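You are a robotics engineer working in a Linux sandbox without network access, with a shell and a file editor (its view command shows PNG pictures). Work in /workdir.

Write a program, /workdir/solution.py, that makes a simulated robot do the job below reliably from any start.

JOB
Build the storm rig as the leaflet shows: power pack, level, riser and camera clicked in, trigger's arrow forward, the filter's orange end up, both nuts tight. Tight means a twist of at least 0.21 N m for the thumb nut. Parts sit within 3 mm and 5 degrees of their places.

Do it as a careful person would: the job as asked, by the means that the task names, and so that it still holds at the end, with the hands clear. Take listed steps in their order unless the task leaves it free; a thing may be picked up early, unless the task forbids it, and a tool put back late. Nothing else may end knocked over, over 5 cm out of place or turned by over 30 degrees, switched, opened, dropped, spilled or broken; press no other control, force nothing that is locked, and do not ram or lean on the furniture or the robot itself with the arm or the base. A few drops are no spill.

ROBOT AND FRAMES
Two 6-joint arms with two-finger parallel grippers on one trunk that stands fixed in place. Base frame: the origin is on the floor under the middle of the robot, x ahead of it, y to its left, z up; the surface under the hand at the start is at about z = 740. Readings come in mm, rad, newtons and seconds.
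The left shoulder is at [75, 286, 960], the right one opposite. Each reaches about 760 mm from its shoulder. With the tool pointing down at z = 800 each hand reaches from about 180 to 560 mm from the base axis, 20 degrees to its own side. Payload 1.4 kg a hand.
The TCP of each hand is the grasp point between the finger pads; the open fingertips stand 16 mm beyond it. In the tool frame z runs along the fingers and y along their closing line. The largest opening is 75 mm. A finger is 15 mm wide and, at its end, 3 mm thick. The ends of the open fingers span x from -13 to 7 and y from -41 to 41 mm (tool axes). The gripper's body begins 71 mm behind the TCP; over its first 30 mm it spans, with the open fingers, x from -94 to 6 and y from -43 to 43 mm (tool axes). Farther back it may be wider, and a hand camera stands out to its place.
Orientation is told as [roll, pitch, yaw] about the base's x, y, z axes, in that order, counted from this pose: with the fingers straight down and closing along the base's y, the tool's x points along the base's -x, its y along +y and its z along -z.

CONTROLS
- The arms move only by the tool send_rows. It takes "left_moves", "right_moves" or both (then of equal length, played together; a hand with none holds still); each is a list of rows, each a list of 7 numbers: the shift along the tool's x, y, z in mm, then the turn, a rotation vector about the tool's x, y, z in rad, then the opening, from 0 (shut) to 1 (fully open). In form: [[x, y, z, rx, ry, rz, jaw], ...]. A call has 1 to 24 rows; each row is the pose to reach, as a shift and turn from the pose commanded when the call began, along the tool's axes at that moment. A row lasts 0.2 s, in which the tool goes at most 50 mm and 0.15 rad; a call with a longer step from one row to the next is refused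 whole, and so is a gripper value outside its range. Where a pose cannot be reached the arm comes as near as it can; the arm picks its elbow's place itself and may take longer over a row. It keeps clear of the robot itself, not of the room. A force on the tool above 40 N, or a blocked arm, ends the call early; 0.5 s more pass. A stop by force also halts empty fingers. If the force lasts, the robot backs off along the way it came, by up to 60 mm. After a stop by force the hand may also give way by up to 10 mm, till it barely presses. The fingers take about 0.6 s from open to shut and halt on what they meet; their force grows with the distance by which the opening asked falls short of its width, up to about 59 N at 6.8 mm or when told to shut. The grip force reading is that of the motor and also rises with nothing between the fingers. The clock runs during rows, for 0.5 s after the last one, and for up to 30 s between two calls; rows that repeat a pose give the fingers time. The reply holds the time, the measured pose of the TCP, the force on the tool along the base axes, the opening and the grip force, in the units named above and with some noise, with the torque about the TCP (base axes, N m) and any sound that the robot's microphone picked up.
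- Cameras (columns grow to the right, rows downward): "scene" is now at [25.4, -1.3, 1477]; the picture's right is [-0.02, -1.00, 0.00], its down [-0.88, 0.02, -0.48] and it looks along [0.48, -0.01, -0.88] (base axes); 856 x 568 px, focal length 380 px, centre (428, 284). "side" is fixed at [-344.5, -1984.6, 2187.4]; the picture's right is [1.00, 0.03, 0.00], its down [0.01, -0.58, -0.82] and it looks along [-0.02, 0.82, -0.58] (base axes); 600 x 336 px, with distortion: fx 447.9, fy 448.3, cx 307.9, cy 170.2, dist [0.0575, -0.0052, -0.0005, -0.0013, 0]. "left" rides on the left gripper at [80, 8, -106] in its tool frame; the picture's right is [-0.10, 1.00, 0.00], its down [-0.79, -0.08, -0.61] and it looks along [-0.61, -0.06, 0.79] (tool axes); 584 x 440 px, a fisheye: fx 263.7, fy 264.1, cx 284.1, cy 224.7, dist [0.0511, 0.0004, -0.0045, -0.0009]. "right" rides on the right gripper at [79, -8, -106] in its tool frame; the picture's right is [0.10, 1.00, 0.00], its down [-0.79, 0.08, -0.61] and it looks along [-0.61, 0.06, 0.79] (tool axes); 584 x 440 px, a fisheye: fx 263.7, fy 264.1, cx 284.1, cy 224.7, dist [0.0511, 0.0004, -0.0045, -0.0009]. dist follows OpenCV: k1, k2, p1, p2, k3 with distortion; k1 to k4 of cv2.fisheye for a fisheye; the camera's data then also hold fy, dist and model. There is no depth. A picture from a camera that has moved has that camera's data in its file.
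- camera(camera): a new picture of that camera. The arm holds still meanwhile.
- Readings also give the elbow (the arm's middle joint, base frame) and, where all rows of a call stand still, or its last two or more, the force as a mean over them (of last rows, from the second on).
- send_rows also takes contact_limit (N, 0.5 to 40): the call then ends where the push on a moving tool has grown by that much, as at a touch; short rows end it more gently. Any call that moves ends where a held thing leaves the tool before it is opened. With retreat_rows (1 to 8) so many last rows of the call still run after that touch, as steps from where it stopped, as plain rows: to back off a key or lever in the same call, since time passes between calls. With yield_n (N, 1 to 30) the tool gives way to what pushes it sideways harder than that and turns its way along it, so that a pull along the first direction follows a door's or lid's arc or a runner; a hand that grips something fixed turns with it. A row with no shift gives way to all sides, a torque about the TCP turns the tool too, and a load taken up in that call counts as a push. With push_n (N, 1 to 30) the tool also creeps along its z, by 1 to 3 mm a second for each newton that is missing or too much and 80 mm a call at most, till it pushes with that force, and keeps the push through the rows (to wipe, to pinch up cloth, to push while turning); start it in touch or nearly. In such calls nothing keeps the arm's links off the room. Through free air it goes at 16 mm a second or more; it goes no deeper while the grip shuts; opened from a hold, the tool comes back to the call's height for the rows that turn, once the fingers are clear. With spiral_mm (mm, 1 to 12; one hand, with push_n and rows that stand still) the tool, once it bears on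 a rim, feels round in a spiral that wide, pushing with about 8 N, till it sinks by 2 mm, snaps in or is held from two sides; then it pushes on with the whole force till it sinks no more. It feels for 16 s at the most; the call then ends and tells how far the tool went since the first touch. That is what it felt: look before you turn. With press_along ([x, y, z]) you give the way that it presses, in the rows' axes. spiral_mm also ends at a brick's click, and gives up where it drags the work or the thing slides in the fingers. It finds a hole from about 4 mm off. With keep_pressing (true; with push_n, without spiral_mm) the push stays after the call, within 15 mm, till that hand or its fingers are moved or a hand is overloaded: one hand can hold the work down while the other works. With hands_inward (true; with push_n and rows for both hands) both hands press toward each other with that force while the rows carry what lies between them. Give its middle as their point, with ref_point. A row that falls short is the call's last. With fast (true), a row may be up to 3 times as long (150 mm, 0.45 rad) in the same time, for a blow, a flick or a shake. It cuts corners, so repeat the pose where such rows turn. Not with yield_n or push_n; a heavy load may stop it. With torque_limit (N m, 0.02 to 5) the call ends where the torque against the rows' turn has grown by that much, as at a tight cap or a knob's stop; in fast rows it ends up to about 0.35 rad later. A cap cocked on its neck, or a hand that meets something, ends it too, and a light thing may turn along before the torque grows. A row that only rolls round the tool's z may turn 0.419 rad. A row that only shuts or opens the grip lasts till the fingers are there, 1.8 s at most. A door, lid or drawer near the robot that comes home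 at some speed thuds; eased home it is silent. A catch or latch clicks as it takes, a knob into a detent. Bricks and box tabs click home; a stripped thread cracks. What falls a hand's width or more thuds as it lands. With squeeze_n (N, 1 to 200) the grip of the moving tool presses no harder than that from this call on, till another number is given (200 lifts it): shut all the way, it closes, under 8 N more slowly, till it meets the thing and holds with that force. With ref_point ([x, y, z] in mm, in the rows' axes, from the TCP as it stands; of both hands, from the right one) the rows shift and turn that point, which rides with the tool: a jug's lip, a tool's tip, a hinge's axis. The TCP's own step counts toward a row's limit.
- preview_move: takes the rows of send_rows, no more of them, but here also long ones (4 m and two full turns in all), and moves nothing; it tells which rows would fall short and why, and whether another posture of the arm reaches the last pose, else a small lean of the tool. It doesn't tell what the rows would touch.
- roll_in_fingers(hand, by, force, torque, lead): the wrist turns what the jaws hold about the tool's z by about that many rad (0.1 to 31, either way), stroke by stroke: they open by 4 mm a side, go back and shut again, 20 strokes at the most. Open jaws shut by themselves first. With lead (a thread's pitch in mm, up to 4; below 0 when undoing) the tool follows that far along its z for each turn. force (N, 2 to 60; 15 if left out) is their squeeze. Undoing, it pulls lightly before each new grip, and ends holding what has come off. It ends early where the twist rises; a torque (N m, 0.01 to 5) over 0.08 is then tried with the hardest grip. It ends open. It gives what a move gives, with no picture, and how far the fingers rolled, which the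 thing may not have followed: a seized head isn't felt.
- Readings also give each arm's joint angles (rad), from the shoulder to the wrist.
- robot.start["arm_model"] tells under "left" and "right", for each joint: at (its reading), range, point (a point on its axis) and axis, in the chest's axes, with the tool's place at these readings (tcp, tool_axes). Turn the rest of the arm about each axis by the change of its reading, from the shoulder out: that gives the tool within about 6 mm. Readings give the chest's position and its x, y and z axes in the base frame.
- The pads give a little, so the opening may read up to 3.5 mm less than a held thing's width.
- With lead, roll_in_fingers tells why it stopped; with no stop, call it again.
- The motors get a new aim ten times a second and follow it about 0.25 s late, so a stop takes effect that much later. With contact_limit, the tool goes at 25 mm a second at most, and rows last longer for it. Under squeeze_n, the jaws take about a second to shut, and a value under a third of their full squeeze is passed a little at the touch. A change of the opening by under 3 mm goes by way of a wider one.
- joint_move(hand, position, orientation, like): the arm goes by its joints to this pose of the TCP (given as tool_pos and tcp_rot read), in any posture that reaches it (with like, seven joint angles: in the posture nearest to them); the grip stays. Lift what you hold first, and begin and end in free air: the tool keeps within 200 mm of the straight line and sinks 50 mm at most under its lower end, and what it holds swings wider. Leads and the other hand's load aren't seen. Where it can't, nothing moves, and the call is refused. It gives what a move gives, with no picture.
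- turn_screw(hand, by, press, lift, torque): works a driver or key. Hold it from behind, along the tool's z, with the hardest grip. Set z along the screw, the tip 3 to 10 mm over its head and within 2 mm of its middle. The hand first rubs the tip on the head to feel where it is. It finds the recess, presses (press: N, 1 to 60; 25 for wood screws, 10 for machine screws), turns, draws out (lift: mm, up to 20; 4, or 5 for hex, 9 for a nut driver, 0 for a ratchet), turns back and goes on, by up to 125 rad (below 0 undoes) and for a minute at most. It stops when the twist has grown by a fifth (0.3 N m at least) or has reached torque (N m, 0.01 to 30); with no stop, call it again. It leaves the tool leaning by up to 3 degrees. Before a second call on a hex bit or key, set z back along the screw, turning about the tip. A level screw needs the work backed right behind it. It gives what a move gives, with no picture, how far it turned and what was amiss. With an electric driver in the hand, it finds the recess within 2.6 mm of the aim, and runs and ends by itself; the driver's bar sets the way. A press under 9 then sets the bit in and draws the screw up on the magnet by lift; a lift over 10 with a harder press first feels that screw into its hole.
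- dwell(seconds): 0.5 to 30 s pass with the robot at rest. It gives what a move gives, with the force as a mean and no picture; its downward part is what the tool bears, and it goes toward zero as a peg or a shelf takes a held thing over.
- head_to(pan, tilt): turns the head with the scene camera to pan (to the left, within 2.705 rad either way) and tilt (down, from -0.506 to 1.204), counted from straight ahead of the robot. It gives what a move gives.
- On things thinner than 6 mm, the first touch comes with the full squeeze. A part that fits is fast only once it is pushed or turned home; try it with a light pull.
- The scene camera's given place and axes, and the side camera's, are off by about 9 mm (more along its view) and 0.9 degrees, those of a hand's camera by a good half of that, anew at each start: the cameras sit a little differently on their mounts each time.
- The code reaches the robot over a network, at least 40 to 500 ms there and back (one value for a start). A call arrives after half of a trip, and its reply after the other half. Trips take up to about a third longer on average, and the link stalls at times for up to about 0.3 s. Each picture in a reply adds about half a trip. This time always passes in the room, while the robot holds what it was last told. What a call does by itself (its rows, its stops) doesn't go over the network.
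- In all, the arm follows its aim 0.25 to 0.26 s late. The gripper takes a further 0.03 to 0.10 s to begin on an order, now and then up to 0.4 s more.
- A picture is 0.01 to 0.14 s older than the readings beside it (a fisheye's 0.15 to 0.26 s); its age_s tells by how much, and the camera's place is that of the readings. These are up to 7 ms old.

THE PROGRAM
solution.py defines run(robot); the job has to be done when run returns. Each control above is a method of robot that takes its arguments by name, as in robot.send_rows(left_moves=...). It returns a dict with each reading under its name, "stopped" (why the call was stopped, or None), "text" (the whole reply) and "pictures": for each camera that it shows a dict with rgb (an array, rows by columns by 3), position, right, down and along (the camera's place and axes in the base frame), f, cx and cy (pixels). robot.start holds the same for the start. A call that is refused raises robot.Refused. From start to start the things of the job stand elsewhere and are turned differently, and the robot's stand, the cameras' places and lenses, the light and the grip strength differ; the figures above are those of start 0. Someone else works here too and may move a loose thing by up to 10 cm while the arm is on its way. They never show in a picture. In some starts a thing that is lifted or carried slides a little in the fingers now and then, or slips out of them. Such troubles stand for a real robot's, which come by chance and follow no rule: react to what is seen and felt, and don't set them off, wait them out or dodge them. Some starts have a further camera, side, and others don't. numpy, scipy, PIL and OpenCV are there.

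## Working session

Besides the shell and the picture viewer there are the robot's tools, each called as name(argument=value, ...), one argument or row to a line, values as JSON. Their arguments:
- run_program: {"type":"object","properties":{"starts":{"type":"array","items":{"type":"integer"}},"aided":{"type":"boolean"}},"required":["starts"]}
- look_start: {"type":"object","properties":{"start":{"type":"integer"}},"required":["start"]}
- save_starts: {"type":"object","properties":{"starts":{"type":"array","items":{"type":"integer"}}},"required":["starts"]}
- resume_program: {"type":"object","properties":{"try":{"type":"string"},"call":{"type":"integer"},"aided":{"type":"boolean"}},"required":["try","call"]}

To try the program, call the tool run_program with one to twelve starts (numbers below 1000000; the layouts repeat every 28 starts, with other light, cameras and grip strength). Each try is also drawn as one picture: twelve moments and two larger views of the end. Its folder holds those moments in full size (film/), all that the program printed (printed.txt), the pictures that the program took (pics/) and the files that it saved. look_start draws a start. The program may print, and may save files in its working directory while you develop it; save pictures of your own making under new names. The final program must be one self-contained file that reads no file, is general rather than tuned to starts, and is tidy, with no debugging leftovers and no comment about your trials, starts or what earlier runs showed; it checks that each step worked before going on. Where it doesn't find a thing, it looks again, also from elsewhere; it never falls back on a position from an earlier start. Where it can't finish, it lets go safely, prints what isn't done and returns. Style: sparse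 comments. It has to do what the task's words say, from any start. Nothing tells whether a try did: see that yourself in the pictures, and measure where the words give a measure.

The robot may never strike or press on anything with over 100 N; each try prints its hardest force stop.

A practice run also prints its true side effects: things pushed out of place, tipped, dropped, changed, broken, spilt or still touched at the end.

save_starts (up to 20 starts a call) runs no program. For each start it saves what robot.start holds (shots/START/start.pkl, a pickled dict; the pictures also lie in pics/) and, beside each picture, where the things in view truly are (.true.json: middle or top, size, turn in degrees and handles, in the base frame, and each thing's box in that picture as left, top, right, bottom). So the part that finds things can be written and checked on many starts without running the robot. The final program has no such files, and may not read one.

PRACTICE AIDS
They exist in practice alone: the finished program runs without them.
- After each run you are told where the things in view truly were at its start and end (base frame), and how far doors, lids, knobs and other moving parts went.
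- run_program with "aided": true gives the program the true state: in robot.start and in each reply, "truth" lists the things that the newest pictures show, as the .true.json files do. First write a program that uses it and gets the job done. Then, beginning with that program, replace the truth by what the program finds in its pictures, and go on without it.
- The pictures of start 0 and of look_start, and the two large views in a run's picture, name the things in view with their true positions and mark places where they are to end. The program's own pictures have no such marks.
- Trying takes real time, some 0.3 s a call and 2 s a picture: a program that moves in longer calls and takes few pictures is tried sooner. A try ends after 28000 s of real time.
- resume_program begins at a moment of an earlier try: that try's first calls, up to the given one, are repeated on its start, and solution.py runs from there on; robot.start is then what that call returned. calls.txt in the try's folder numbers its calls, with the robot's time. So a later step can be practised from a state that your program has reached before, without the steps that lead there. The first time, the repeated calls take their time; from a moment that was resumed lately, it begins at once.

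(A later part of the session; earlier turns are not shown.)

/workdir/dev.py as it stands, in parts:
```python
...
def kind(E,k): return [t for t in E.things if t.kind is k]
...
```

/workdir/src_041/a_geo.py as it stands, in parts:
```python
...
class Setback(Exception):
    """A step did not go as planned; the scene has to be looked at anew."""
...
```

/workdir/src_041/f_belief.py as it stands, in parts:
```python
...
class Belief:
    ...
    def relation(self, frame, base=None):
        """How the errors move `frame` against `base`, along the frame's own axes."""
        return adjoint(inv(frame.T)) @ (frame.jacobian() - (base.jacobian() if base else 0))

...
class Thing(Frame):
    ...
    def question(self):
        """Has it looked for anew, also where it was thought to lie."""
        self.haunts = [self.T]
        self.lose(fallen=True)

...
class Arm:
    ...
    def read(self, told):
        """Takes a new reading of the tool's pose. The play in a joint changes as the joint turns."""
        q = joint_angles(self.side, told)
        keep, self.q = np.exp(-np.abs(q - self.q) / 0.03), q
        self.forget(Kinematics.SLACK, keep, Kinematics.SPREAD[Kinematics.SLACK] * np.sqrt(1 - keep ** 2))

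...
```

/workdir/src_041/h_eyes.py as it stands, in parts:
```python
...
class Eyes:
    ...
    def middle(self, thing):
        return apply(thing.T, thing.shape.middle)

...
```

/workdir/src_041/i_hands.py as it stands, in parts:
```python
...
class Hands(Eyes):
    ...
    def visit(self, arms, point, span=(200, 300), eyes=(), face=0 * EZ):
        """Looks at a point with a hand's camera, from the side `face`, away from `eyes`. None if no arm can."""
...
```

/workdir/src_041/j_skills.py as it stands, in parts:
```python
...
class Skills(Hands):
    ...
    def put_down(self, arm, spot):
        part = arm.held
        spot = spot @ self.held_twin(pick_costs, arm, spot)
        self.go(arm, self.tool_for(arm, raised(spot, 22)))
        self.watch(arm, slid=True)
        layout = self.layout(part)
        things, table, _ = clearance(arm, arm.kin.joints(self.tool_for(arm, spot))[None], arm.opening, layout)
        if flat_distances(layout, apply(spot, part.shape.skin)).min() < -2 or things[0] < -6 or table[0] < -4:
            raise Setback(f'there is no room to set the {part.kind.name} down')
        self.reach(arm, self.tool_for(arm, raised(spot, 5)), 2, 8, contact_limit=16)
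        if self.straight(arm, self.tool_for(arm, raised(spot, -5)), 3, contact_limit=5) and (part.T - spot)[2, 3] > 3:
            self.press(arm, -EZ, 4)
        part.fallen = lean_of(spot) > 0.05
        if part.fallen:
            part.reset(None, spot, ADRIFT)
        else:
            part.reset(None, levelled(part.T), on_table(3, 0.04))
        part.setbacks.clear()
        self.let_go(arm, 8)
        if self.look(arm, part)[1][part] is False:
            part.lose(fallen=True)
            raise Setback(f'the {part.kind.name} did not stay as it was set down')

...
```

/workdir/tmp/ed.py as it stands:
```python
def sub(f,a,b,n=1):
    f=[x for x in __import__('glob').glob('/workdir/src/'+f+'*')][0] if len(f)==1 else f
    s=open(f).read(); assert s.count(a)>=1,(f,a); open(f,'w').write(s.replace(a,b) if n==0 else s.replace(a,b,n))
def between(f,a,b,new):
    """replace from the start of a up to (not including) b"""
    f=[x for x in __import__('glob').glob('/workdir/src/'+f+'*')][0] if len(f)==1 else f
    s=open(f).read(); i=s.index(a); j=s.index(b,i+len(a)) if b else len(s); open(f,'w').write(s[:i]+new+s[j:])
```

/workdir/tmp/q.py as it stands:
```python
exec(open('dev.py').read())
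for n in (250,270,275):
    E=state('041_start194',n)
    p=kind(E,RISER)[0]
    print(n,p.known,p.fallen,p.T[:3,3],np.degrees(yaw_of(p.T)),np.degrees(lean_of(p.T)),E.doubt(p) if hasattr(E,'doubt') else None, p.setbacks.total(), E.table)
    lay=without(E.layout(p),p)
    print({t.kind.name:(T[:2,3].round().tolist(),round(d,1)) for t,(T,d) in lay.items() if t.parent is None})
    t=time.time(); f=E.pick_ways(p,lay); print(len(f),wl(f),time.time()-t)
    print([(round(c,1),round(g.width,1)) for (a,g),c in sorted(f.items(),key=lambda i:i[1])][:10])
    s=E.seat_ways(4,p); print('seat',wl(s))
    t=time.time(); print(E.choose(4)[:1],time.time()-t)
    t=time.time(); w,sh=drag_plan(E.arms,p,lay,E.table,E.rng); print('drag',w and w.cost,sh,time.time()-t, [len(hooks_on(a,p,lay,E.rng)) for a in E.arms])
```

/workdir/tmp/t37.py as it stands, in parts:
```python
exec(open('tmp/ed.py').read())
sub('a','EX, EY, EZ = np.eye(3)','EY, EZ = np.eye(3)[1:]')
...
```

View /workdir/tmp/m.png

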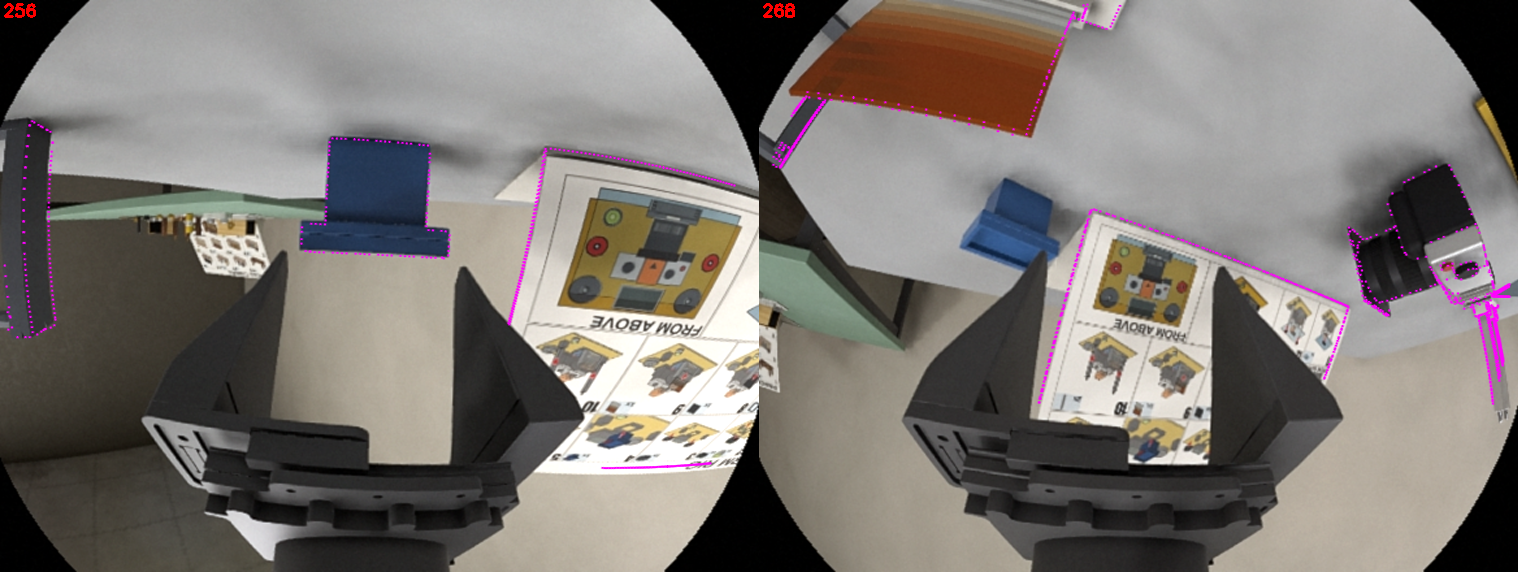

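```bash
cd /workdir && cat src/f_belief.py; cat src/i_hands.py
```

```text
# ---------------------------------------------------------------- what the robot believes

class Belief:
    """A Kalman filter over the small errors of every frame: arms, cameras and things."""

    def __init__(self):
        self.frames, self.P = [], np.zeros((0, 0))

    def add(self, frame, spread):
        first = len(self.P)
        self.frames.append(frame)
        self.P = block_diag(self.P, np.diag(np.square(spread)))
        return np.arange(first, len(self.P))

    def relation(self, frame, base=None):
        """How the errors move `frame` against `base`, along the frame's own axes."""
        return adjoint(inv(frame.T)) @ (frame.jacobian() - (base.jacobian() if base else 0))

    def spread(self, frame, base=None):
        H = self.relation(frame, base)
        return H @ self.P @ H.T

    def correct(self, H, prior, shift, posterior):
        """Takes in that the quantity H, expected within `prior`, lies at `shift`, within `posterior`."""
        gain = self.P @ H.T @ np.linalg.inv(prior)
        self.P -= gain @ (prior - posterior) @ gain.T
        self.P = (self.P + self.P.T) / 2
        change = gain @ shift
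        for frame in self.frames:
            frame.nudge(change[frame.slot])

    def loosen(self, slot, spread, keep=1.0):
        """`spread` holds standard deviations, or a matrix with one column for each source of doubt."""
        keep, root = np.broadcast_to(keep, len(slot)), np.diag(spread) if np.ndim(spread) == 1 else spread
        self.P[slot] *= keep[:, None]
        self.P[:, slot] *= keep
        self.P[np.ix_(slot, slot)] += root @ root.T


class Frame:
    """A pose on a parent frame, or in the room."""

    def __init__(self, belief, local, spread, parent=None):
        self.belief, self.local, self.parent = belief, local, parent
        self.slot = belief.add(self, spread)

    @property
    def T(self):
        return self.parent.T @ self.local if self.parent else self.local

    def jacobian(self):
        J = self.parent.jacobian() if self.parent else np.zeros((6, len(self.belief.P)))
        J[:, self.slot] += adjoint(self.T)
        return J

    def nudge(self, change):
        self.local = self.local @ twist(change)

    def reset(self, parent, local, spread):
        self.parent, self.local = parent, local
        self.belief.loosen(self.slot, spread, keep=0)

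    def rides_on(self, other):
        return self is other or isinstance(self.parent, Frame) and self.parent.rides_on(other) or self.parent is other


class Thing(Frame):
    def __init__(self, belief, kind):
        super().__init__(belief, np.eye(4), np.zeros(6))
        self.kind, self.shape = kind, kind.shape
        self.known = self.examined = self.fallen = self.astray = False
        self.misses, self.front, self.not_at, self.haunts, self.setbacks = 0, 0.0, [], [], Counter()

    def lose(self, fallen=False):
        self.reset(None, self.T, np.zeros(6))
        self.known, self.misses, self.front = False, 0, 0.0
        self.fallen = self.astray = self.fallen or fallen

    def question(self):
        """Has it looked for anew, also where it was thought to lie."""
        self.haunts = [self.T]
        self.lose(fallen=True)

    def shows_poorly(self):
        return self.fallen and self.setbacks.total() > 2

    def doubt(self, base):
        """By how much its outside may lie off against another thing, in mm."""
        H = self.belief.relation(self, base)
        H[:, base.slot[5]] *= not base.kind.round
        v = np.diag(H @ self.belief.P @ H.T)
        return 1.5 * np.sqrt(v[:2].max() + (0 if self.kind.round else v[5] * self.shape.hi[:2].max() ** 2))


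class Arm:
    def __init__(self, belief, name):
        self.belief, self.name, self.side = belief, name, 1 if name == 'right' else -1
        self.kin = Kinematics(self.side, Kinematics.MEAN)
        self.slot = belief.add(self, Kinematics.SPREAD)
        self.q, self.opening, self.jaw = np.zeros(6), FULL_OPENING, FULL_OPENING
        self.held = self.grip = self.camera = None
        self.aim, self.failures, self.sure, self.borne = np.eye(4), 0, True, False
        self.nudge(0)
        self.grasp = Frame(belief, np.eye(4), np.zeros(6), self)

    def nudge(self, change):
        self.kin = Kinematics(self.side, self.kin.values + change)
        self.T, self.rates = self.kin.frames(self.q)[3], None

    def jacobian(self):
        if self.rates is None:
            others = Kinematics(self.side, self.kin.values + 1e-5 * np.eye(len(self.slot)))
            self.rates = untwist(others.frames(self.q)[3] @ inv(self.T)).T / 1e-5
        J = np.zeros((6, len(self.belief.P)))
        J[:, self.slot] = self.rates
        return J

    def forget(self, part, keep, spread):
        change = np.zeros(len(self.slot))
        change[part] = self.kin.values[part] * (keep - 1)
        self.belief.loosen(self.slot[part], spread, keep)
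        self.nudge(change)

    def read(self, told):
        """Takes a new reading of the tool's pose. The play in a joint changes as the joint turns."""
        q = joint_angles(self.side, told)
        keep, self.q = np.exp(-np.abs(q - self.q) / 0.03), q
        self.forget(Kinematics.SLACK, keep, Kinematics.SPREAD[Kinematics.SLACK] * np.sqrt(1 - keep ** 2))

    def bear(self, mass):
        self.forget(Kinematics.LOAD, 0.0, 0.015 * mass * (Kinematics.SPREAD[Kinematics.SAG] > 0))

    def regard_slid(self, distance):
        """Takes it that the held part hangs so much lower than was thought."""
        self.grasp.local = pose(-distance * EZ @ self.T[:3, :3]) @ self.grasp.local

    def holds(self):
        width = self.grip.width
        return max(width - (4.5 if self.grip.fine else 7), 0.35) < self.opening < width + (2.5 if self.grip.fine else 8)

    def told(self, q):
        return link_frames(self.side, q)[3]


# ---------------------------------------------------------------- moving

PARKED = np.array([-1.5, -0.1, 1.8, 1.3, 1.57, 0])
ROW_MM, ROW_RAD, ROWS = 44.0, 0.13, 24


def paced(start, poses, limits):
    """Picks rows from closely spaced poses, so that the hand starts and stops gently and keeps to the limits."""
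    shift, turn = gap(np.vstack([start[None], poses[:-1]]), poses)
    steps = np.maximum(shift, turn * ROW_MM / ROW_RAD)
    gone = np.cumsum(steps)
    limits = np.minimum(limits, np.sqrt(36 + 18 * np.minimum(gone, gone[-1] - gone)))
    rows, spent = [], 0.0
    for i, cost in enumerate(steps / limits):
        if spent + cost > 1 and i:
            rows.append(poses[i - 1])
            spent = 0.0
        spent += cost
    return np.array(rows + [poses[-1]])


class Hands(Eyes):
    def other(self, arm):
        return self.arms[arm is self.arms[0]]

    def layout(self, base=None):
        """The things that no hand holds, with their doubt against `base` or the plate, and where lost ones may be."""
        free = [t for t in self.present() if not any(t.rides_on(arm) for arm in self.arms)]
        lurking = {Ghost(t.shape, (t, i)): (T, 3) for t in self.things if t.astray for i, T in enumerate(t.haunts[:2])}
        return {t: (t.T, min(t.doubt(base or self.plate), 20)) for t in free} | lurking

    def obstacles(self, arm, base=None):
        other = self.other(arm)
        load = {other.held: (other.held.T, 3)} if other.held else {}
        return self.layout(base) | body(other, other.q, other.opening) | load

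    def command(self, name, **arguments):
        try:
            return self.take(getattr(self.robot, name)(**arguments))
        except self.robot.Refused as refusal:
            raise Setback(f'a move was refused: {refusal}')

    def play(self, arm, rows, **options):
        """Sends rows: poses in the tool's axes."""
        arm.aim = arm.aim @ rows[-1]
        rows = [[*row.tolist(), float(arm.jaw / FULL_OPENING)] for row in untwist(np.asarray(rows))]
        reply = self.command('send_rows', **{arm.name + '_moves': rows}, **options)
        if arm.held and not arm.holds():
            part, arm.held, arm.jaw = arm.held, None, FULL_OPENING
            part.lose(fallen=True)
            part.not_at.clear()
            arm.bear(0)
            raise Setback(f'the {part.kind.name} slipped out of the fingers')
        return reply

    def follow(self, arm, q, limits=ROW_MM, **options):
        """Runs along closely spaced joint readings. Gives the reply of a call that was stopped, else None."""
        poses = paced(arm.told(arm.q), arm.told(q), limits)
        poses = np.vstack([poses, poses[[-1, -1]]])
        for part in np.array_split(poses, -(-len(poses) // (ROWS - 2))):
            rows = inv(arm.told(arm.q)) @ part
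            first = untwist(rows[0])
            extra = int(max(norm(first[:3]) / (ROW_MM + 3), norm(first[3:]) / (ROW_RAD + 0.01)))
            reply = self.play(arm, [*line(np.eye(4), rows[0], extra + 1)[:-1], *rows], **options)
            if reply['stopped']:
                return reply
            shift, turn = gap(arm.told(arm.q), part[-1])
            if max(shift / 25, turn / 0.15) > (1 if 'out of reach' in reply['text'] else 2.2):
                raise Setback(f'the {arm.name} arm fell short of its way')
        return None

    def straight(self, arm, T, speed=ROW_MM, **options):
        shift, turn = gap(arm.T, T)
        q = arm.kin.joints(line(arm.T, T, int(max(shift, 300 * turn)) + 1))
        if joint_room(q[-1]) < -0.01:
            raise Setback(f'the {arm.name} arm cannot reach there')
        return self.follow(arm, q, speed, **options)

    def reach(self, arm, T, within=0.6, speed=ROW_MM, **options):
        """Goes straight to T and takes up what the soft joints leave, unless something bears the hand."""
        for _ in range(3):
            shift, turn = gap(arm.T, T)
            if max(shift, 120 * turn) < within:
                break
            if self.straight(arm, T, speed, **options) and gap(arm.T, T)[0] > 3:
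                raise Setback(f'the {arm.name} hand met something on its way')
            if arm.borne:
                break

    def travel(self, arm, q):
        """Goes to joint readings: an empty hand high over anything that may have been moved, a load low."""
        if joint_room(q) < -0.03:
            raise NoWay(f'the {arm.name} arm cannot reach there')
        things = self.layout()
        load = apply(inv(arm.T) @ arm.held.T, arm.held.shape.skin) if arm.held else ()
        for floor in [TABLE + 6] if arm.held else [TABLE + 95, TABLE]:
            found = route(arm, q, max(arm.opening, arm.jaw), self.obstacles(arm), load, floor,
                          lambda X: fall_risk(X, things, self.table), self.rng)
            if found:
                if self.follow(arm, found[0], np.clip(1.1 * found[1], 10, ROW_MM)):
                    raise Setback(f'the {arm.name} arm was stopped on its way')
                return
        raise NoWay(f'there is no free way for the {arm.name} arm')

    def park(self, arm):
        if np.abs(arm.q - PARKED).max() > 0.1:
            self.travel(arm, PARKED)

    def go(self, arm, T):
        if not self.other(arm).held:
            self.park(self.other(arm))
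        self.travel(arm, arm.kin.joints(T))

    def set_jaw(self, arm, opening, **options):
        arm.jaw = opening
        return self.play(arm, [np.eye(4)], **options)

    def swing_clear(self):
        """Lifts both hands over anything that may stand on the table and swings them aside."""
        for arm in self.arms:
            high = np.clip(arm.q - (0, 0.22, 0, 0, 0, 0), *(LIMITS + (0.05, -0.05)).T)
            q = np.vstack([joint_line(arm, arm.q, high, 4.0)[1:], joint_line(arm, high, PARKED, 4.0)[1:]])
            if self.follow(arm, q):
                raise Setback(f'the {arm.name} arm met something on its way')

    def viewpoints(self, arm, point, near, far, layout, count=160):
        """Joint readings at which the hand's camera has a free view of a point."""
        heading = np.arctan2(point[1] + 300 * arm.side, point[0] - 60)
        yaw, tilt, across, up, distance = self.rng.uniform([-1.1, -0.15, -0.4, 0.15, near],
                                                           [1.1, 0.75, 0.4, 0.5, far], (count, 5)).T
        cameras = spin(2, heading + yaw) @ spin(1, -tilt) @ TOOL_DOWN @ arm.camera.local
        rays = (cameras[:, :3, :3] @ unit(np.c_[across, -up, np.ones(count)])[..., None])[..., 0]
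        cameras[:, :3, 3] = point - distance[:, None] * rays
        q = arm.kin.joints(cameras @ inv(arm.camera.local))
        sight = point + np.linspace(0.12, 0.8, 30)[:, None] * (cameras[:, None, :3, 3] - point)
        screens = {t: (T, 0) for t, (T, _) in layout.items() if t in self.present() and t is not self.other(arm).held}
        hidden = (distances(screens | {Ghost(SHELF, 0): (np.eye(4), 12)}, sight, 0) < 5).any(1)
        things, table, own = clearance(arm, q, FULL_OPENING, layout)
        free = (joint_room(q) > 0.15) & (things > 22) & (table > 45) & (own > 10)
        return q[free & ~hidden] if (free & ~hidden).any() else q[free]

    def visit(self, arms, point, span=(200, 300), eyes=(), face=0 * EZ):
        """Looks at a point with a hand's camera, from the side `face`, away from `eyes`. None if no arm can."""
        def cost(option):
            arm, q = option
            side = unit(apply(arm.kin.frames(q)[3], arm.camera.local[:3, 3]) - point)
            return norm(q - arm.q) + 12 * max((side @ unit(eye - point) for eye in eyes), default=0) - 24 * side @ face
        most = 30 if eyes else 6
        options = [(arm, q) for arm in arms for q in self.viewpoints(arm, point, *span, self.layout())[:most]]
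        for arm, q in sorted(options, key=cost)[:3]:
            try:
                self.park(self.other(arm))
                self.travel(arm, q)
            except NoWay:
                continue
            return self.look(arm)[0]
        return None
```

```bash
cd /workdir && cat src/h_eyes.py
```

```text
# ---------------------------------------------------------------- seeing

Fit = namedtuple('Fit', 'M prior spread info merit')
# What gives a thing away: a colour, the heights at which it shows, and the width of that patch.
CUES = {PLATE: (YELLOW, [9], 200), ROOF: (SLATE, [3], 190), LEAFLET: (PAPER, [90, 130, 170], 250),
        RISER: (BLUE, [35], 50), NUT: (RED, [10], 28), LEVEL: (LIME, [18], 18), TRIGGER: (ORANGE, [20], 36),
        FILTER_STAND: (AMBER, [85, 95], 40), CAMERA: (BLACK, [35], 100), POST_STAND: (STEEL, [40, 70, 100, 130], 14),
        PACK: (BLACK, [22], 50), WEIGHT: (GREY, [10], 48), HOLDER: (GREY, [10, 25, 45, 65], 50)}
KIT = [*CUES, WEIGHT, NUT]
IN_STANDS = {FILTER_STAND: [(kind, pose((0, y, 5)) @ spin(0, 0.03)) for kind, y in zip(FILTERS, (-20.5, 20.5))],
             POST_STAND: [(POST, pose((-35, 0, 5))), (POST, pose((35, 0, 5)))]}
MERITS = (0.62, 0.48)
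UPRIGHT = np.array([0.15, 0.002, 0.002])
ADRIFT = np.array([4, 4, 4, 0.1, 0.1, 0.1])
BETWEEN_VIEWS = np.diag(np.square([1.2, 1.2, 1.2, 0.01, 0.01, 0.01]))


def on_table(shift, turn):
    return np.r_[shift, shift, UPRIGHT, turn]


class Eyes:
    """Keeps track of the arms and of the things on the table."""

    def __init__(self, robot):
        self.robot, self.belief, self.rng = robot, Belief(), np.random.default_rng(0)
        self.arms = [Arm(self.belief, name) for name in ('left', 'right')]
        self.neck = Frame(self.belief, np.eye(4), np.zeros(6))
        self.head = Frame(self.belief, np.eye(4), [6, 6, 9, 0.012, 0.012, 0.012], self.neck)
        self.catch, self.sprung = None, False
        self.whites, self.table = {}, np.array([[200.0, -600], [750, 350]])
        self.take(robot.start)
        for arm in self.arms:
            arm.mount = inv(arm.told(arm.q)) @ told_pose(robot.start['pictures'][arm.name])
            arm.camera = Frame(self.belief, arm.mount, [4, 4, 7, 0.007, 0.007, 0.007], arm)
        self.things = [Thing(self.belief, kind) for kind in sorted(KIT, key=KIT.index)]
        self.plate = self.things[0]
        for stand in self.things[:]:
            for kind, local in IN_STANDS.get(stand.kind, ()):
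                self.things.append(Thing(self.belief, kind))
                self.things[-1].reset(stand, local, [1.2, 0.8, 0.4, 0.02, 0.006, 0.015])
                self.things[-1].known, self.things[-1].rack = True, (stand, local)

    def take(self, reply):
        for arm in self.arms:
            turn = Rotation.from_euler('xyz', reply[arm.name + '_tcp_rot']).as_matrix()
            arm.read(pose(reply[arm.name + '_tool_pos'], turn) @ TOOL_DOWN)
            arm.opening, arm.borne = reply[arm.name + '_grip_width'], reply[arm.name + '_wrist_force'][2] > 9
        return self.listen(reply)

    def listen(self, reply):
        for sound in re.findall(r'\w+', str(reply.get('heard', ''))):
            self.catch = sound if sound in ('snap', 'pop') else self.catch
            self.sprung = {'snap': False, 'pop': True}.get(sound, self.sprung)
        return reply

    def clicked(self):
        return self.catch == 'snap'

    def present(self):
        return [t for t in self.things if all(u.known for u in self.things if t.rides_on(u))]

    def riders(self, thing):
        return [t for t in self.things if t.rides_on(thing) and t.known or t is thing]

    # -- pictures

    def picture(self, arm=None):
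        name = arm.name if arm else 'scene'
        return self.view(self.listen(self.robot.camera(camera=name))['pictures'][name], arm)

    def view(self, picture, arm=None):
        if not arm:
            self.neck.local = told_pose(picture)
        view = View(picture, arm.camera if arm else self.head)
        for other in self.arms:
            links = UPPER_BALLS, FOREARM_BALLS, WRIST_BALLS, hand_balls(other.opening)
            for T, balls in zip(other.kin.frames(other.q), links[:0 if other is arm else 2 if other.held else 4]):
                view.block(apply(T, balls[:, :3]), balls[:, 3] + 3)
        spots = grid(*(np.linspace(40, n - 40, 34) for n in view.size))
        ground = self.ground(view, spots)
        bare = view.shows(spots) & (ground > self.table[0]).all(1) & (ground < self.table[1]).all(1)
        bare &= first_hits(self.scene(view), view.rays(spots))[1] < 0
        self.whites[arm] = view.balance(spots[bare], self.whites.get(arm, 150.0))
        return view

    @staticmethod
    def ground(view, uv):
        eye, rays = view.camera.T[:3, 3], view.rays(uv) @ view.camera.T[:3, :3].T
        return eye[:2] + rays[:, :2] * (TABLE - eye[2]) / np.minimum(rays[:, 2:], -0.01)

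    def scene(self, view, apart=()):
        to_camera = inv(view.camera.T)
        scene = [(t.shape, to_camera @ t.T) for t in self.present() if t not in apart]
        scene.append((SHELF, to_camera @ pose((7, 0, 0))))
        for arm in self.arms:
            if arm.held or arm.camera is view.camera:
                hand = fingers(FINGER_ROOTS, arm.opening) + ([] if arm in apart else fingers(FINGER_TIPS, arm.opening))
                scene += [(shape, to_camera @ arm.T @ L) for shape, L in hand + [(GRIPPER_BODY, np.eye(4))]]
        return scene

    def match(self, view, thing):
        riders = self.riders(thing)
        return Match(view, [(t.shape, inv(thing.T) @ t.T) for t in riders], self.scene(view, riders), thing.fallen)

    # -- following what is known

    def fit(self, match, M, spread, turns=None):
        """The best fit near M. `turns` are tried about the subject's z on top of its doubt."""
        size, J = match.size(M), match.pixel_rates(M)[1]
        loose = np.sqrt(np.diag(J @ spread @ J.T).max() + size ** 2 * np.diag(spread)[3:].max())
        starts = [(M, M)]
        if turns is not None or loose > 2:
            pace = np.clip(3.5 / size, 0.06, 0.2)
            count = int(min(2.5 * np.sqrt(spread[5, 5]), 0.5) / pace)
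            found = sorted(match.search(M, spread, np.arange(-count, count + 1) * pace if turns is None else turns),
                           key=lambda item: -item[0])
            starts = []
            for score, N in found:
                if score > 0.7 * found[0][0] and all(gap(N, other)[1] > 0.5 for other, _ in starts):
                    starts.append((N, M if turns is None else pose(M[:3, 3], N[:3, :3])))
        fits = []
        for N, prior in starts[:4]:
            reach = np.clip(min(2.5 * loose, size / 6), 3, 9)
            N, share, info = match.refine(N, prior, spread, np.geomspace(reach, 2, 3 + (reach > 5)))
            fits.append(Fit(N, prior, spread, info, share * np.sqrt(match.colours(N)[1])))
        return max(fits, key=lambda fit: fit.merit, default=Fit(M, M, spread, np.zeros((6, 6)), 0.0))

    def accept(self, view, frame, fit):
        shift, after = untwist(inv(fit.prior) @ fit.M), np.linalg.inv(np.linalg.inv(fit.spread) + fit.info)
        self.belief.correct(self.belief.relation(frame, view.camera), fit.spread, shift, after)

    def expected(self, view, frame):
        M = inv(view.camera.T) @ frame.T
        blur = norm(M[:3, 3]) / view.f[0]
        noise = np.r_[np.full(3, 0.1 + 0.25 * blur), np.full(3, 0.002 + 0.002 * blur)]
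        return M, self.belief.spread(frame, view.camera) + np.diag(noise ** 2)

    def see_fingers(self, view, arm):
        match = Match(view, fingers(FINGER_TIPS, arm.opening), self.scene(view, [arm]))
        M, spread = self.expected(view, arm)
        fit = self.fit(match, M, spread)
        if fit.merit > 0.5:
            self.accept(view, arm, fit)

    def track(self, view, thing, learn=True, least=0.45):
        """True if the thing shows where it is expected, False if it should but doesn't, None if it is out of sight."""
        match, (M, spread) = self.match(view, thing), self.expected(view, thing)
        in_sight = match.colours(M)[0]
        if in_sight < 0.15:
            return None
        fit = self.fit(match, M, spread)
        shift = untwist(inv(M) @ fit.M)
        surprise, dim = shift @ np.linalg.solve(spread, shift), thing.kind is HOLDER
        if fit.merit > least - 0.08 * dim and surprise < (40 if fit.merit < 0.7 else 80):
            if learn:
                self.accept(view, thing, fit)
            return True
        return False if in_sight > (0.6 if fit.merit > 0.15 else 0.25) else None

    def middle(self, thing):
        return apply(thing.T, thing.shape.middle)

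    def loose(self):
        return [t for t in self.things if t.known and t.parent is None]

    def look(self, arm, *subjects):
        """Follows what a hand's camera shows, the subjects each by itself. Gives the view and what was seen."""
        view, seen = self.picture(arm), {}
        away = {t: norm(self.middle(t) - view.camera.T[:3, 3]) for t in self.loose() if t.kind is not LEAFLET}
        if not arm.held:
            self.see_fingers(view, arm)
        near = sorted((t for t in away if away[t] < 330 + 2 * t.shape.reach), key=lambda t: away[t] / t.shape.reach)
        racked = [t for t in self.things if t.parent in near and t.parent.kind in IN_STANDS]
        for thing in dict.fromkeys([*near, *racked, *subjects]):
            seen[thing] = self.track(view, thing)
        verdicts = Counter(seen.values())
        if verdicts[False] > max(verdicts[True], 1):
            # When most things seem to have moved, it is the arm that stands off its reading.
            arm.forget(Kinematics.SLACK, 1.0, 4 * Kinematics.SPREAD[Kinematics.SLACK])
            seen = {thing: verdict or self.track(view, thing) for thing, verdict in seen.items()}
        for thing in near:
            in_sight = self.match(view, thing).colours(inv(view.camera.T) @ thing.T)[0]
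            missed = seen[thing] is False and (any(seen.values()) or thing in subjects and thing is not self.plate)
            if not thing.fallen and (missed or not thing.examined and in_sight > 0.7 and away[thing] < 340):
                seen[thing] = self.examine(view, thing, seen[thing])
            if seen[thing]:
                thing.misses = 0
                if thing.kind.rests and len(thing.kind.twins) == 1 and thing.front < 1.5 and away[thing] < 340:
                    self.check_front(view, thing)
        return view, seen

    def check_front(self, view, thing):
        """Some parts look much the same from behind. Adds up the evidence, and turns the part about if need be."""
        match, (M, spread) = self.match(view, thing), self.expected(view, thing)
        ahead, about = (self.fit(match, P, spread + np.diag(on_table(2, 0.01) ** 2)) for P in (M, M @ spin(2, PI)))
        thing.front += match.favour(ahead.M, about.M) + 4 * (ahead.merit - about.merit)
        if thing.front < -0.4:
            self.note('turned about', thing.kind.name, thing.front)
            thing.front *= -1
            thing.reset(None, thing.T @ spin(2, PI), ADRIFT / 2 if thing.fallen else on_table(3, 0.04))
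            self.track(view, thing)

    def examine(self, view, thing, seen):
        """Makes sure which way round a thing stands, and looks for it near by if it has been moved."""
        if thing.examined and not thing.kind.grips:
            return None
        match, spot = self.match(view, thing), self.middle(thing)[:2]
        merit = self.fit(match, *self.expected(view, thing)).merit if seen else 0.0
        if not (seen and thing.kind.round):
            seen = self.find(view, thing, max(merit + 0.04, 0.55), [spot], 4) or seen
        if not seen:
            spots = [other for other in self.likely_spots(view, thing, 8) if norm(other - spot) < 160]
            seen = any(self.find(view, thing, least, spots) for least in MERITS)
        if not seen and norm(self.middle(thing) - view.camera.T[:3, 3]) < 340:
            thing.misses += 1
            if not thing.examined or thing.misses > 1 and thing is not self.plate:
                thing.not_at.append(spot)
                thing.lose()
        thing.examined |= seen
        return seen

    # -- finding things

    def unexplained(self, view, apart=()):
        """A mask of the pixels that show the table's top or something on it that is not accounted for."""
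        uv = grid(*(np.arange(1.5, n, 4) for n in view.size))
        rays = view.rays(uv)
        free = (first_hits(self.scene(view, apart), rays, -0.5)[1] < 0) & view.shows(uv)
        return cv2.resize(np.float32(free.reshape(len(np.unique(uv[:, 0])), -1).T), tuple(view.size)) > 0.9

    def likely_spots(self, view, thing, count):
        """Places on the table where the thing's telling colour shows and nothing known accounts for it."""
        colour, heights, width = CUES[thing.kind]
        xs, ys = (np.arange(a, b, 5.0) for a, b in zip(*self.table + ((-15,), (15,))))
        uv = view.pixel(grid(heights, xs, ys)[:, [1, 2, 0]] + TABLE * EZ)
        tones = view.sample(uv, view.tones)
        sign = np.max([likeness(tones, tone(np.multiply(colour[:3], shade))) for shade in (1, colour[3])], 0)
        sign *= np.clip(norm(tones - tone(np.ones(3))) / 0.15 - 0.5, 0, 1)
        free = view.sample(uv, np.float32(self.unexplained(view, self.riders(thing))))
        if np.ptp(colour[:3]) < 0.05:
            ground = self.ground(view, uv)
            free *= ((ground > self.table[0] + 10) & (ground < self.table[1] - 10)).all(1)
        sign, free = (cv2.GaussianBlur(v.reshape(len(heights), len(xs), -1).mean(0), (0, 0), width / 16)
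                      for v in (sign * free, free))
        sign /= 0.2 + 0.8 * free
        if view.camera is not self.head:
            sign *= np.hypot(xs[:, None] - view.camera.T[0, 3], ys - view.camera.T[1, 3]) < 420
        spots = []
        while len(spots) < count and sign.max() > 0.08:
            i, j = np.unravel_index(sign.argmax(), sign.shape)
            spots.append((xs[i], ys[j]))
            cv2.circle(sign, (int(j), int(i)), int(5 + width / 10), 0, -1)
        return spots

    def scan(self, view, match, T, doubt, alike):
        """The best fit about the pose T, turned any way unless it looks alike from all sides."""
        M, seen = inv(view.camera.T) @ T, adjoint(inv(T)) @ view.camera.jacobian()
        count = 1 if alike else int(2 * PI / np.clip(6 / match.size(M), 0.13, 0.26)) + 1
        spread = seen @ self.belief.P @ seen.T + np.diag(np.square(doubt))
        return self.weighed(match, self.fit(match, M, spread, np.arange(count) * 2 * PI / count))

    @staticmethod
    def weighed(match, fit):
        in_sight = match.colours(fit.M)[0]
        return fit._replace(merit=fit.merit * (0.7 + 0.3 * in_sight) * (in_sight > 0.35))

    def overlaps(self, thing, T):
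        others = {other: (other.T, 0) for other in self.present() if not other.rides_on(thing)}
        return np.mean(distances(others, apply(T, thing.shape.skin), 0) < -2.5) > 0.15

    def ruled_out(self, thing, T, merit):
        return merit < 0.7 and any(norm(apply(T, thing.shape.middle)[:2] - wrong) < 20 for wrong in thing.not_at)

    def find(self, view, thing, merit, spots=None, shift=None):
        """Looks for a thing that stands upright on the table."""
        match, shift, best = self.match(view, thing), shift or 4 + thing.shape.reach / 7, None
        for spot in self.likely_spots(view, thing, 5) if spots is None else spots:
            fit = self.scan(view, match, standing(*spot, 0) @ pose(-match.middle * (1, 1, 0)),
                            [shift, shift, 0.6, 0.006, 0.006, 0.15], thing.kind.round)
            if fit.merit > merit and not self.ruled_out(thing, view.camera.T @ fit.M, fit.merit):
                best, merit = fit, fit.merit
            if merit > 0.8:
                break
        if best is None:
            return False
        thing.reset(None, levelled(view.camera.T @ best.M), on_table(40, 0.3))
        thing.known, thing.misses, thing.front = True, 0, 0.0
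        M, spread = self.expected(view, thing)
        N, _, info = self.match(view, thing).refine(best.M, M, spread, (2,))
        self.accept(view, thing, Fit(N, M, spread, info, merit))
        return True

    def outline_table(self, view):
        """Finds the rectangle that takes in the most of the table's colour and the least of any other."""
        xs, ys = np.arange(120, 1050, 8.0), np.arange(-1000, 800, 8.0)
        uv = view.pixel(grid(xs, ys, [TABLE]))
        off = np.abs(view.sample(uv, cv2.blur(view.tones, (3, 3))) - tone(np.ones(3)))
        gain = ((off < (0.6, 0.2, 0.2)).all(1) - 0.5) * view.sample(uv, np.float32(self.unexplained(view)))
        gain, spans = gain.reshape(len(xs), -1), [slice(None), slice(None)]
        for axis in (1, 0, 1, 0):
            total = np.cumsum(gain[spans[0]].sum(0) + 0.1 if axis else gain[:, spans[1]].sum(1) + 0.1)
            last = (total - np.minimum.accumulate(total)).argmax()
            spans[axis] = slice(total[:last + 1].argmin(), last + 1)
        if len(xs[spans[0]]) > 30 and len(ys[spans[1]]) > 60:
            self.table = np.array([xs[spans[0]][[0, -1]], ys[spans[1]][[0, -1]]]).T

    def find_missing(self, view, merits=MERITS):
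        for merit in merits:
            for thing in self.things:
                if not (thing.known or thing.fallen) and self.find(view, thing, merit):
                    thing.examined = False
                    if thing.kind is LEAFLET and view.camera is self.head:
                        self.outline_table(view)

    def survey(self):
        """Checks every thing with the head camera and looks for those that are missing."""
        view = self.picture()
        if not self.plate.known:
            self.outline_table(view)
        for thing in self.loose():
            if thing.fallen or thing.examined and not thing.kind.grips:
                continue
            if self.track(view, thing, learn=False) is False and self.find(view, thing, MERITS[0]):
                thing.examined = False
        self.find_missing(view)
        return view

    # -- finding what has fallen

    def odd_spots(self, view, thing, count):
        """Points on the table or on things, where the picture shows the thing's colours instead of theirs."""
        if thing.kind is POST:
            return self.strips(view, thing, count)
        xs, ys = (np.arange(1.0, n, 3) for n in view.size)
        uv, eye, scene = grid(xs, ys), view.camera.T[:3, 3], self.scene(view, [thing])
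        depth, owner, colours, _ = first_hits(scene, view.rays(uv), up=view.camera.T[2, :3])
        rays = view.rays(uv) @ view.camera.T[:3, :3].T
        depth = np.minimum(depth, (TABLE - eye[2]) / np.minimum(rays[:, 2], -0.01))
        X, tones = eye + depth[:, None] * rays, view.sample(uv, view.tones).reshape(len(xs), -1, 3)
        due = tone(np.where(owner[:, None] < 0, 1.0, colours)).reshape(tones.shape)
        off = np.array([tones - np.roll(due, shift, (0, 1)) for shift in grid([-1, 0, 1], [-1, 0, 1])])
        off[..., 0] -= np.clip(off[..., 0], -0.7, 0)
        own = np.max([likeness(tones, tone(shade * colour[:3])) for colour in np.unique(thing.shape.colours, axis=0)
                      for shade in (1, colour[3])], 0)

        def amid(mask):
            return cv2.erode(np.uint8(mask.reshape(own.shape)), np.ones((3, 3)))
        fair = view.shows(uv) & ((X[:, :2] > self.table[0]) & (X[:, :2] < self.table[1])).all(1)
        fair &= owner < [shape for shape, _ in scene].index(SHELF)
        gradient = cv2.morphologyEx(view.tones, cv2.MORPH_GRADIENT, np.ones((3, 3)))
        busy = norm(view.sample(uv, gradient)).reshape(own.shape)
        odd = np.maximum(norm(off).min(0), 1.4 * (busy - np.median(busy)) * amid(fair & (owner < 0)))
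        sign = own * np.clip(odd / 0.4 - 0.5, 0, 1) * amid(fair)
        away, sizes = norm(X[:, :2] - self.middle(thing)[:2]), thing.shape.hi - thing.shape.lo
        blur = np.median(sizes) * view.f[0] / np.median(depth[np.argsort(away)[:50]]) / 9 + 0.5
        sign = cv2.GaussianBlur(sign, (0, 0), blur).ravel() / (1 + away / 200)
        spots = []
        while len(spots) < count and sign.max() > 0.06:
            i = sign.argmax()
            spots.append(X[i] + rays[i] / min(rays[i, 2], -0.4) * sizes.min() / 2 * (1, 1, 0))
            sign[norm(uv - uv[i]) < 8 * blur] = 0
        return spots

    def strips(self, view, thing, count):
        """Points on the table about which two edges run side by side, as along a lying post."""
        centre = np.r_[self.middle(thing)[:2], TABLE + 10]
        X = centre + grid(*[np.arange(-160, 161) * 2.5] * 2, [0])
        uv, flat = view.pixel(X), [t for t in self.loose() if t.shape.hi[2] < 45]
        fair = view.sample(uv, np.float32(self.unexplained(view, [thing, *flat])))
        fair *= ((X[:, :2] > self.table[0] + 8) & (X[:, :2] < self.table[1] - 8)).all(1)
        top = np.float32(np.c_[view.sample(uv, view.tones)[:, 0], fair]).reshape(321, 321, 2)
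        sign = np.zeros((321, 321), np.float32)
        for angle in range(0, 180, 3):
            turn = cv2.getRotationMatrix2D((160, 160), angle, 1)
            light, fair = cv2.split(cv2.warpAffine(top, turn, (321, 321)))
            edge = np.minimum(np.abs(np.gradient(light, axis=0)), 0.15) * cv2.erode(fair, np.ones((3, 1)))
            edge = cv2.dilate(cv2.blur(edge, (75, 1)), np.ones((3, 1)))
            both = np.minimum(np.roll(edge, 4, 0), np.roll(edge, -4, 0))
            sign = np.maximum(sign, cv2.warpAffine(both, cv2.invertAffineTransform(turn), (321, 321)))
        spots, sign = [], sign.ravel()
        while len(spots) < count and sign.max() > 0.03:
            spots.append(X[sign.argmax()])
            sign[norm(X - spots[-1]) < 45] = 0
        return spots

    def lying_poses(self, view, thing, spots):
        """The ways in which a fallen thing may lie at these spots or at its haunts: (merit, pose, rest), best first."""
        others, shift, found = self.scene(view, [thing]), 3 + thing.shape.reach / 6, []
        for spot, rest in itertools.product(spots, thing.kind.rests):
            fit = self.scan(view, Match(view, [(thing.shape, rest)], others, True), pose(spot),
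                            [shift, shift, 3, 0.04, 0.04, 0.15], thing.kind.round and abs(rest[2, 2]) > 0.99)
            found.append((fit.merit, view.camera.T @ fit.M @ rest, rest))
        for T in thing.haunts:
            match = self.match(view, thing)
            fit = self.weighed(match, self.fit(match, inv(view.camera.T) @ T, np.diag(ADRIFT ** 2)))
            found.append((fit.merit, view.camera.T @ fit.M, None))
        found = [(merit, T, rest) for merit, T, rest in found
                 if not (self.ruled_out(thing, T, merit) or self.overlaps(thing, T))]
        return sorted(found, key=lambda item: -item[0])

    def agree(self, sights, T, root):
        """Fits one pose to several pictures, each given as a match and the inverse of its camera's pose."""
        spread = root @ root.T
        for match, C in sights:
            fit = self.fit(match, C @ T, spread + BETWEEN_VIEWS)
            if fit.merit > 0.35:
                T, spread = inv(C) @ fit.M, np.linalg.inv(np.linalg.inv(fit.spread) + fit.info)
        fits = [self.fit(match, C @ T, BETWEEN_VIEWS) for match, C in sights]
        weights = [match.colours(fit.M)[0] + 0.05 for (match, _), fit in zip(sights, fits)]
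        merits = [fit.merit * (1 + min(match.favour(fit.M), 0)) for (match, _), fit in zip(sights, fits)]
        return np.average(merits, weights=weights) * min(1, 0.6 + 0.3 * sum(weights)), T

    def decide(self, thing, sights, guesses):
        """Takes the guess at a fallen thing's pose that suits all the pictures best. False if none does."""
        options = [(*self.agree(sights, T, np.diag(ADRIFT / 4)), np.diag(ADRIFT / 4), False) for T in thing.haunts[:2]]
        for _, T, rest in guesses:
            merit, T = self.agree(sights, T, np.diag(ADRIFT))
            sunk = max(TABLE - apply(T, thing.shape.skin)[:, 2].min(), 0)
            options.append((merit - 0.05 - 0.015 * max(sunk - 2, 0), raised(T, sunk), np.diag(ADRIFT / 2), False))
            if rest is not None:
                z = min((TABLE, self.plate.T[2, 3] + 9), key=lambda z: abs((T @ inv(rest))[2, 3] - z))
                root = adjoint(inv(rest)) * on_table(3, 0.08)
                merit, T = self.agree(sights, levelled(T @ inv(rest), z) @ rest, root)
                options.append((merit, levelled(T @ inv(rest), z) @ rest, root, z == TABLE and rest[2, 2] > 0.99))
        merit, T, root, upright = max(options, key=lambda option: option[0], default=(0, None, None, None))
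        self.note('decide', thing.kind.name, [(round(o[0], 2), round(np.degrees(lean_of(o[1])))) for o in options])
        if merit > 0.42:
            thing.reset(None, T, root)
            thing.known, thing.examined, thing.fallen, thing.astray = True, True, not upright, False
        return thing.known
```

```bash
cd /workdir && cat > tmp/e1.py <<'EOF'
exec(open('tmp/ed.py').read())
sub('f','''        """By how much its outside may lie off against another thing, in mm."""
        H = self.belief.relation(self, base)
        H[:, base.slot[5]] *= not base.kind.round
''','''        """By how much its outside may lie off against another thing, in mm, once that one has been looked at."""
        H, turns = self.belief.relation(self, base), base.slot[3:]
        H[:, turns] *= np.array([1, 1, not base.kind.round]) / np.maximum(self.belief.P[turns, turns] / 2e-4, 1) ** 0.5
''')
sub('k','''                if part.fallen:
                    part.question()
            raise Setback(f'there is no way''','''                if part.fallen:
                    part.question()
                else:
                    self.visit(self.arms, self.middle(part), (200, 380))
            raise Setback(f'there is no way''')
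EOF
python tmp/e1.py; python tmp/q.py 2>&1 | cut -c1-420 | grep -v "^ " ; python tmp/sd.py '041_*' 1 | cut -c1-900
```

```text
250 True False [ 718.85 -510.04  739.85] -23.028699605985867 0.07062360153424678 None 0 [[ 272. -736.]
{'ground plate': ([368.0, -143.0], np.float64(3.5)), 'rain roof': ([422.0, 220.0], np.float64(6.9)), 'leaflet': ([724.0, -220.0], np.float64(5.0)), 'thumb nut': ([371.0, -641.0], np.float64(3.3)), 'lightning trigger': ([359.0, -443.0], np.float64(3.0)), 'filter stand': ([517.0, -527.0], np.float64(1.9)), 'silver camera': ([557.0, -184.0], np.float64(6.6)), 'post stand': ([585.0, 239.0], np.float64(6.6)), 'filter hold
37 [(5.5, 'r', 60), (5.6, 'r', 54), (5.6, 'r', 59), (5.6, 'r', 60), (5.6, 'r', 62), (5.7, 'r', 56), (5.7, 'r', 60), (5.8, 'r', 54)] 1.5936493873596191
[(np.float64(5.5), 66), (np.float64(5.6), 66), (np.float64(5.6), 66), (np.float64(5.6), 66), (np.float64(5.6), 66), (np.float64(5.7), 66), (np.float64(5.7), 66), (np.float64(5.8), 66), (np.float64(5.8), 66), (np.float64(5.8), 66)]
seat [(0.9, 'r', 0), (0.9, 'r', 10), (1.0, 'r', 20), (1.2, 'l', 30), (1.2, 'r', 12), (1.2, 'r', 30), (1.3, 'r', 12), (1.4, 'r', 38)]
(Way(cost=np.float64(11.262977081199022), arm=<__main__.Arm object at 0x7fd6573ab610>, grip=Grip(T=array([[ -0.53,  -0.  ,   0.85, -20.07],
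drag 0.9085642506473306 [-49.5    7.06   0.  ] 0.9255650043487549 [0, 617]
270 True False [ 718.38 -492.42  740.  ] -20.10208042822105 0.0 None 2 [[ 272. -736.]
{'ground plate': ([368.0, -143.0], np.float64(9.4)), 'rain roof': ([422.0, 220.0], np.float64(17.4)), 'leaflet': ([724.0, -220.0], np.float64(9.6)), 'thumb nut': ([371.0, -641.0], np.float64(9.3)), 'lightning trigger': ([359.0, -443.0], np.float64(8.9)), 'filter stand': ([517.0, -527.0], np.float64(6.7)), 'silver camera': ([558.0, -184.0], np.float64(7.7)), 'post stand': ([585.0, 239.0], np.float64(16.5)), 'filter ho
0 [] 0.2248222827911377
[]
seat [(0.9, 'r', 0), (0.9, 'r', 10), (1.0, 'r', 20), (1.2, 'l', 30), (1.2, 'r', 12), (1.2, 'r', 30), (1.3, 'r', 12), (1.4, 'r', 38)]
[None] 0.25147247314453125
drag 0.9482243575339506 [-49.5    7.06   0.  ] 2.827446222305298 [0, 518]
275 True False [ 718.38 -492.42  740.  ] -20.10208042822105 0.0 None 2 [[ 272. -736.]
{'ground plate': ([368.0, -143.0], np.float64(9.4)), 'rain roof': ([422.0, 220.0], np.float64(17.4)), 'leaflet': ([724.0, -220.0], np.float64(9.6)), 'thumb nut': ([371.0, -641.0], np.float64(9.3)), 'lightning trigger': ([359.0, -443.0], np.float64(8.9)), 'filter stand': ([517.0, -527.0], np.float64(6.7)), 'silver camera': ([558.0, -184.0], np.float64(7.7)), 'post stand': ([585.0, 239.0], np.float64(16.5)), 'filter ho
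0 [] 0.221757173538208
[]
seat [(0.9, 'r', 0), (0.9, 'r', 10), (1.0, 'r', 20), (1.2, 'l', 30), (1.2, 'r', 12), (1.2, 'r', 30), (1.3, 'r', 12), (1.4, 'r', 38)]
[None] 0.25228333473205566
drag 0.882234001553171 [-49.5    7.06   0.  ] 2.7233200073242188 [0, 524]
== 041_start184 aside-nut levelr0[1] packr50[2] weighl10[2] weighr30[2] riserr0[2] camerr0[0] triggr10[0] >0 triggr10[0] holder0[2] darkr10[2] gradr20[1] postl30[1] postl10[0] roofl20[0] 423witness(1,-0,-0,-0,0,-0) nutl0[1] >0 nutr0[1] nutr30[8] >0 nutl0[1] 793!The storm rig is built.
== 041_start185 aside-nut levelr0[1] packr30[3] >0 packr10[0] weighl30[2] weighr44[3] riserr10[1] camerr10[1] triggr0[0] >0 triggr20[0] holder61[12] >0 holder10[2] darkr20[2] gradr38[2] postl30[1] roofl30[0] 488witness(2,-0,-0,-0,0,-0) nutr0[1] nutl0[1] 805!The storm rig is built.
== 041_start186 levelr0[1] packr38[1] weighl20[2] weighr30[2] riserr0[1] 155!camera riser does not stand as expected. riserr0[2] camerr0[0] triggr10[1] holder0[2] darkr10[2] gradr10[1] postl38[1] postl20[0] roofl20[1] 374witness(1,0,0,-0,-0,-0) nutr0[1] nutl0[2] 678!The storm rig is built.
== 041_start187 levelr0[1] packr0[7] >0 packr0[0] weighr10[2] 132!round weight slipped out of fingers. weighl30[3] weighr38[3] riserr0[1] camerr0[0] triggr20[0] holder20[2] darkr10[2] gradr20[2] postl20[0] 422witness(-1,0,-0,-2,0,-7) postr30[1] roofr10[1] 483witness(0,0,0,-0,-0,-0) nutr12[7] >0 nutr0[1] nutr30[7] >0 nutr0[1] 804!The storm rig is built.
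== 041_start188 aside-nut levelr0[1] packr30[1] >0 packr10[1] weighl20[2] weighl44[4] riserr0[1] camerr10[1] triggr38[3] >0 triggr20[1] holder10[2] darkr10[2] gradr20[1] postl30[1] postl20[0] 446witness(0,0,-3,-0,-1,0) roofl30[0] 478witness(0,-0,-1,-0,-0,-0) nutr0[1] 507!thumb nut slipped out of fingers. nutl0[1] 524!thumb nut does not stand as expected. nutl0[6] >0 nutr0[1] nutr29[23] 742PASSl >0 nutl0[1] 920!The storm rig is built.
== 041_start189 aside-nut levelr0[1] packr30[1] weighl0[1] 151!round weight slipped out of fingers. weighl30[2] weighr10[2] 193!round weight does not stand as expected. drag-weigh 226!round weight has not moved as expected. drag-weigh 259!round weight has not moved as expected. drag-weigh weighr10[2] riserr0[1] camerr0[1] triggr40[10] >0 triggr10[0] holder0[1] darkr2[1] gradr10[1] postl38[1] postl20[0] roofl30[1] 540witness(0,-0,-0,-0,-0,0) nutr0[1] 833!The storm rig is built.
== 041_start190 aside-roofX 25!rain roof cannot be shifted. aside-nut aside-pack levelr12[2] packr0[0] weighl20[2] weighr30[2] riserr20[1] camerr0[0] triggr10[0] holder38[3] darkr20[2] gradr30[2] postl60[7] postl20[0] 409witness(-2,0,-1,-0,1,-0) roofl44[1] 437witness(0,0,-2,-0,-1,0) nutr0[2] nutr30[8] >0 nutr0[2] 743!The storm rig is built.
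== 041_start191 aside-nut levelr0[1] packr0[0] 115!power pack slipped out of fingers. packr0[2] weighr30[2] weighl30[2] riserr0[1] camerr0[0] triggr30[1] holder0[2] darkr10[2] gradr20[1] postl38[1] postl20[0] roofl20[0] 442witness(1,-0,-1,-0,0,-0) nutr0[2] nutl0[1] 765!The storm rig is built.
== 041_start193 aside-nut levelr4[13] >0 levelr0[1] packl38[1] weighl0[1] weighl30[2] riserr0[1] camerr30[2] >0 camerr0[1] triggr20[0] holder10[1] darkr10[2] gradr10[1] postl30[1] postl20[0] roofl30[0] 426witness(1,0,-2,0,0,-0) nutr0[1] nutl0[2] 791!The storm rig is built.
== 041_start194 aside-nut levelr0[1] packr0[0] weighr0[1] 137!round weight slipped out of fingers. weighl10[2] weighl49[14] >0 weighr0[2] aside-camer riserr62[12] 260!camera riser slipped out of fingers. 268!there is no way to bring a camera riser to its p 280!Stopped: too many setbacks. 280!Not done: camera riser, silver camera, lightning
== 041_start195 aside-roofX 31!rain roof cannot be shifted. aside-nut 43!thumb nut slipped out of fingers. aside-nut aside-level aside-camer levelr0[1] packr55[10] 158!power pack does not stand as expected. packr53[11] >0 packr10[0] weighl30[2] weighl48[12] >0 253!round weight slipped out of fingers. weighl50[10] >0 weighr0[1] riserr10[1] camerr0[0] triggr10[2] holder38[2] >0 holder0[2] darkr30[2] gradr25[4] postl70[7] 496PASSr postl30[1] roofl50[2] 616witness(-0,-0,-0,0,0,0) nutr0[1] nutr26[18] 783PASSl >0 nutr0[2] 962!The storm rig is built.
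== 041_start199 aside-roof aside-nut levelr12[1] packr20[9] >0 packr10[0] weighl0[1] drag-weigh weighl38[2] riserr0[1] camerr10[1] triggr33[12] >0 triggr20[0] holder10[2] darkr20[2] gradr20[1] postl30[0] 452witness(-1,0,-3,-0,3,-0) postl20[0] roofl20[0] 510witness(1,0,-0,-0,-0,0) nutr0[1] nutl0[0] 831!The storm rig is built.
```

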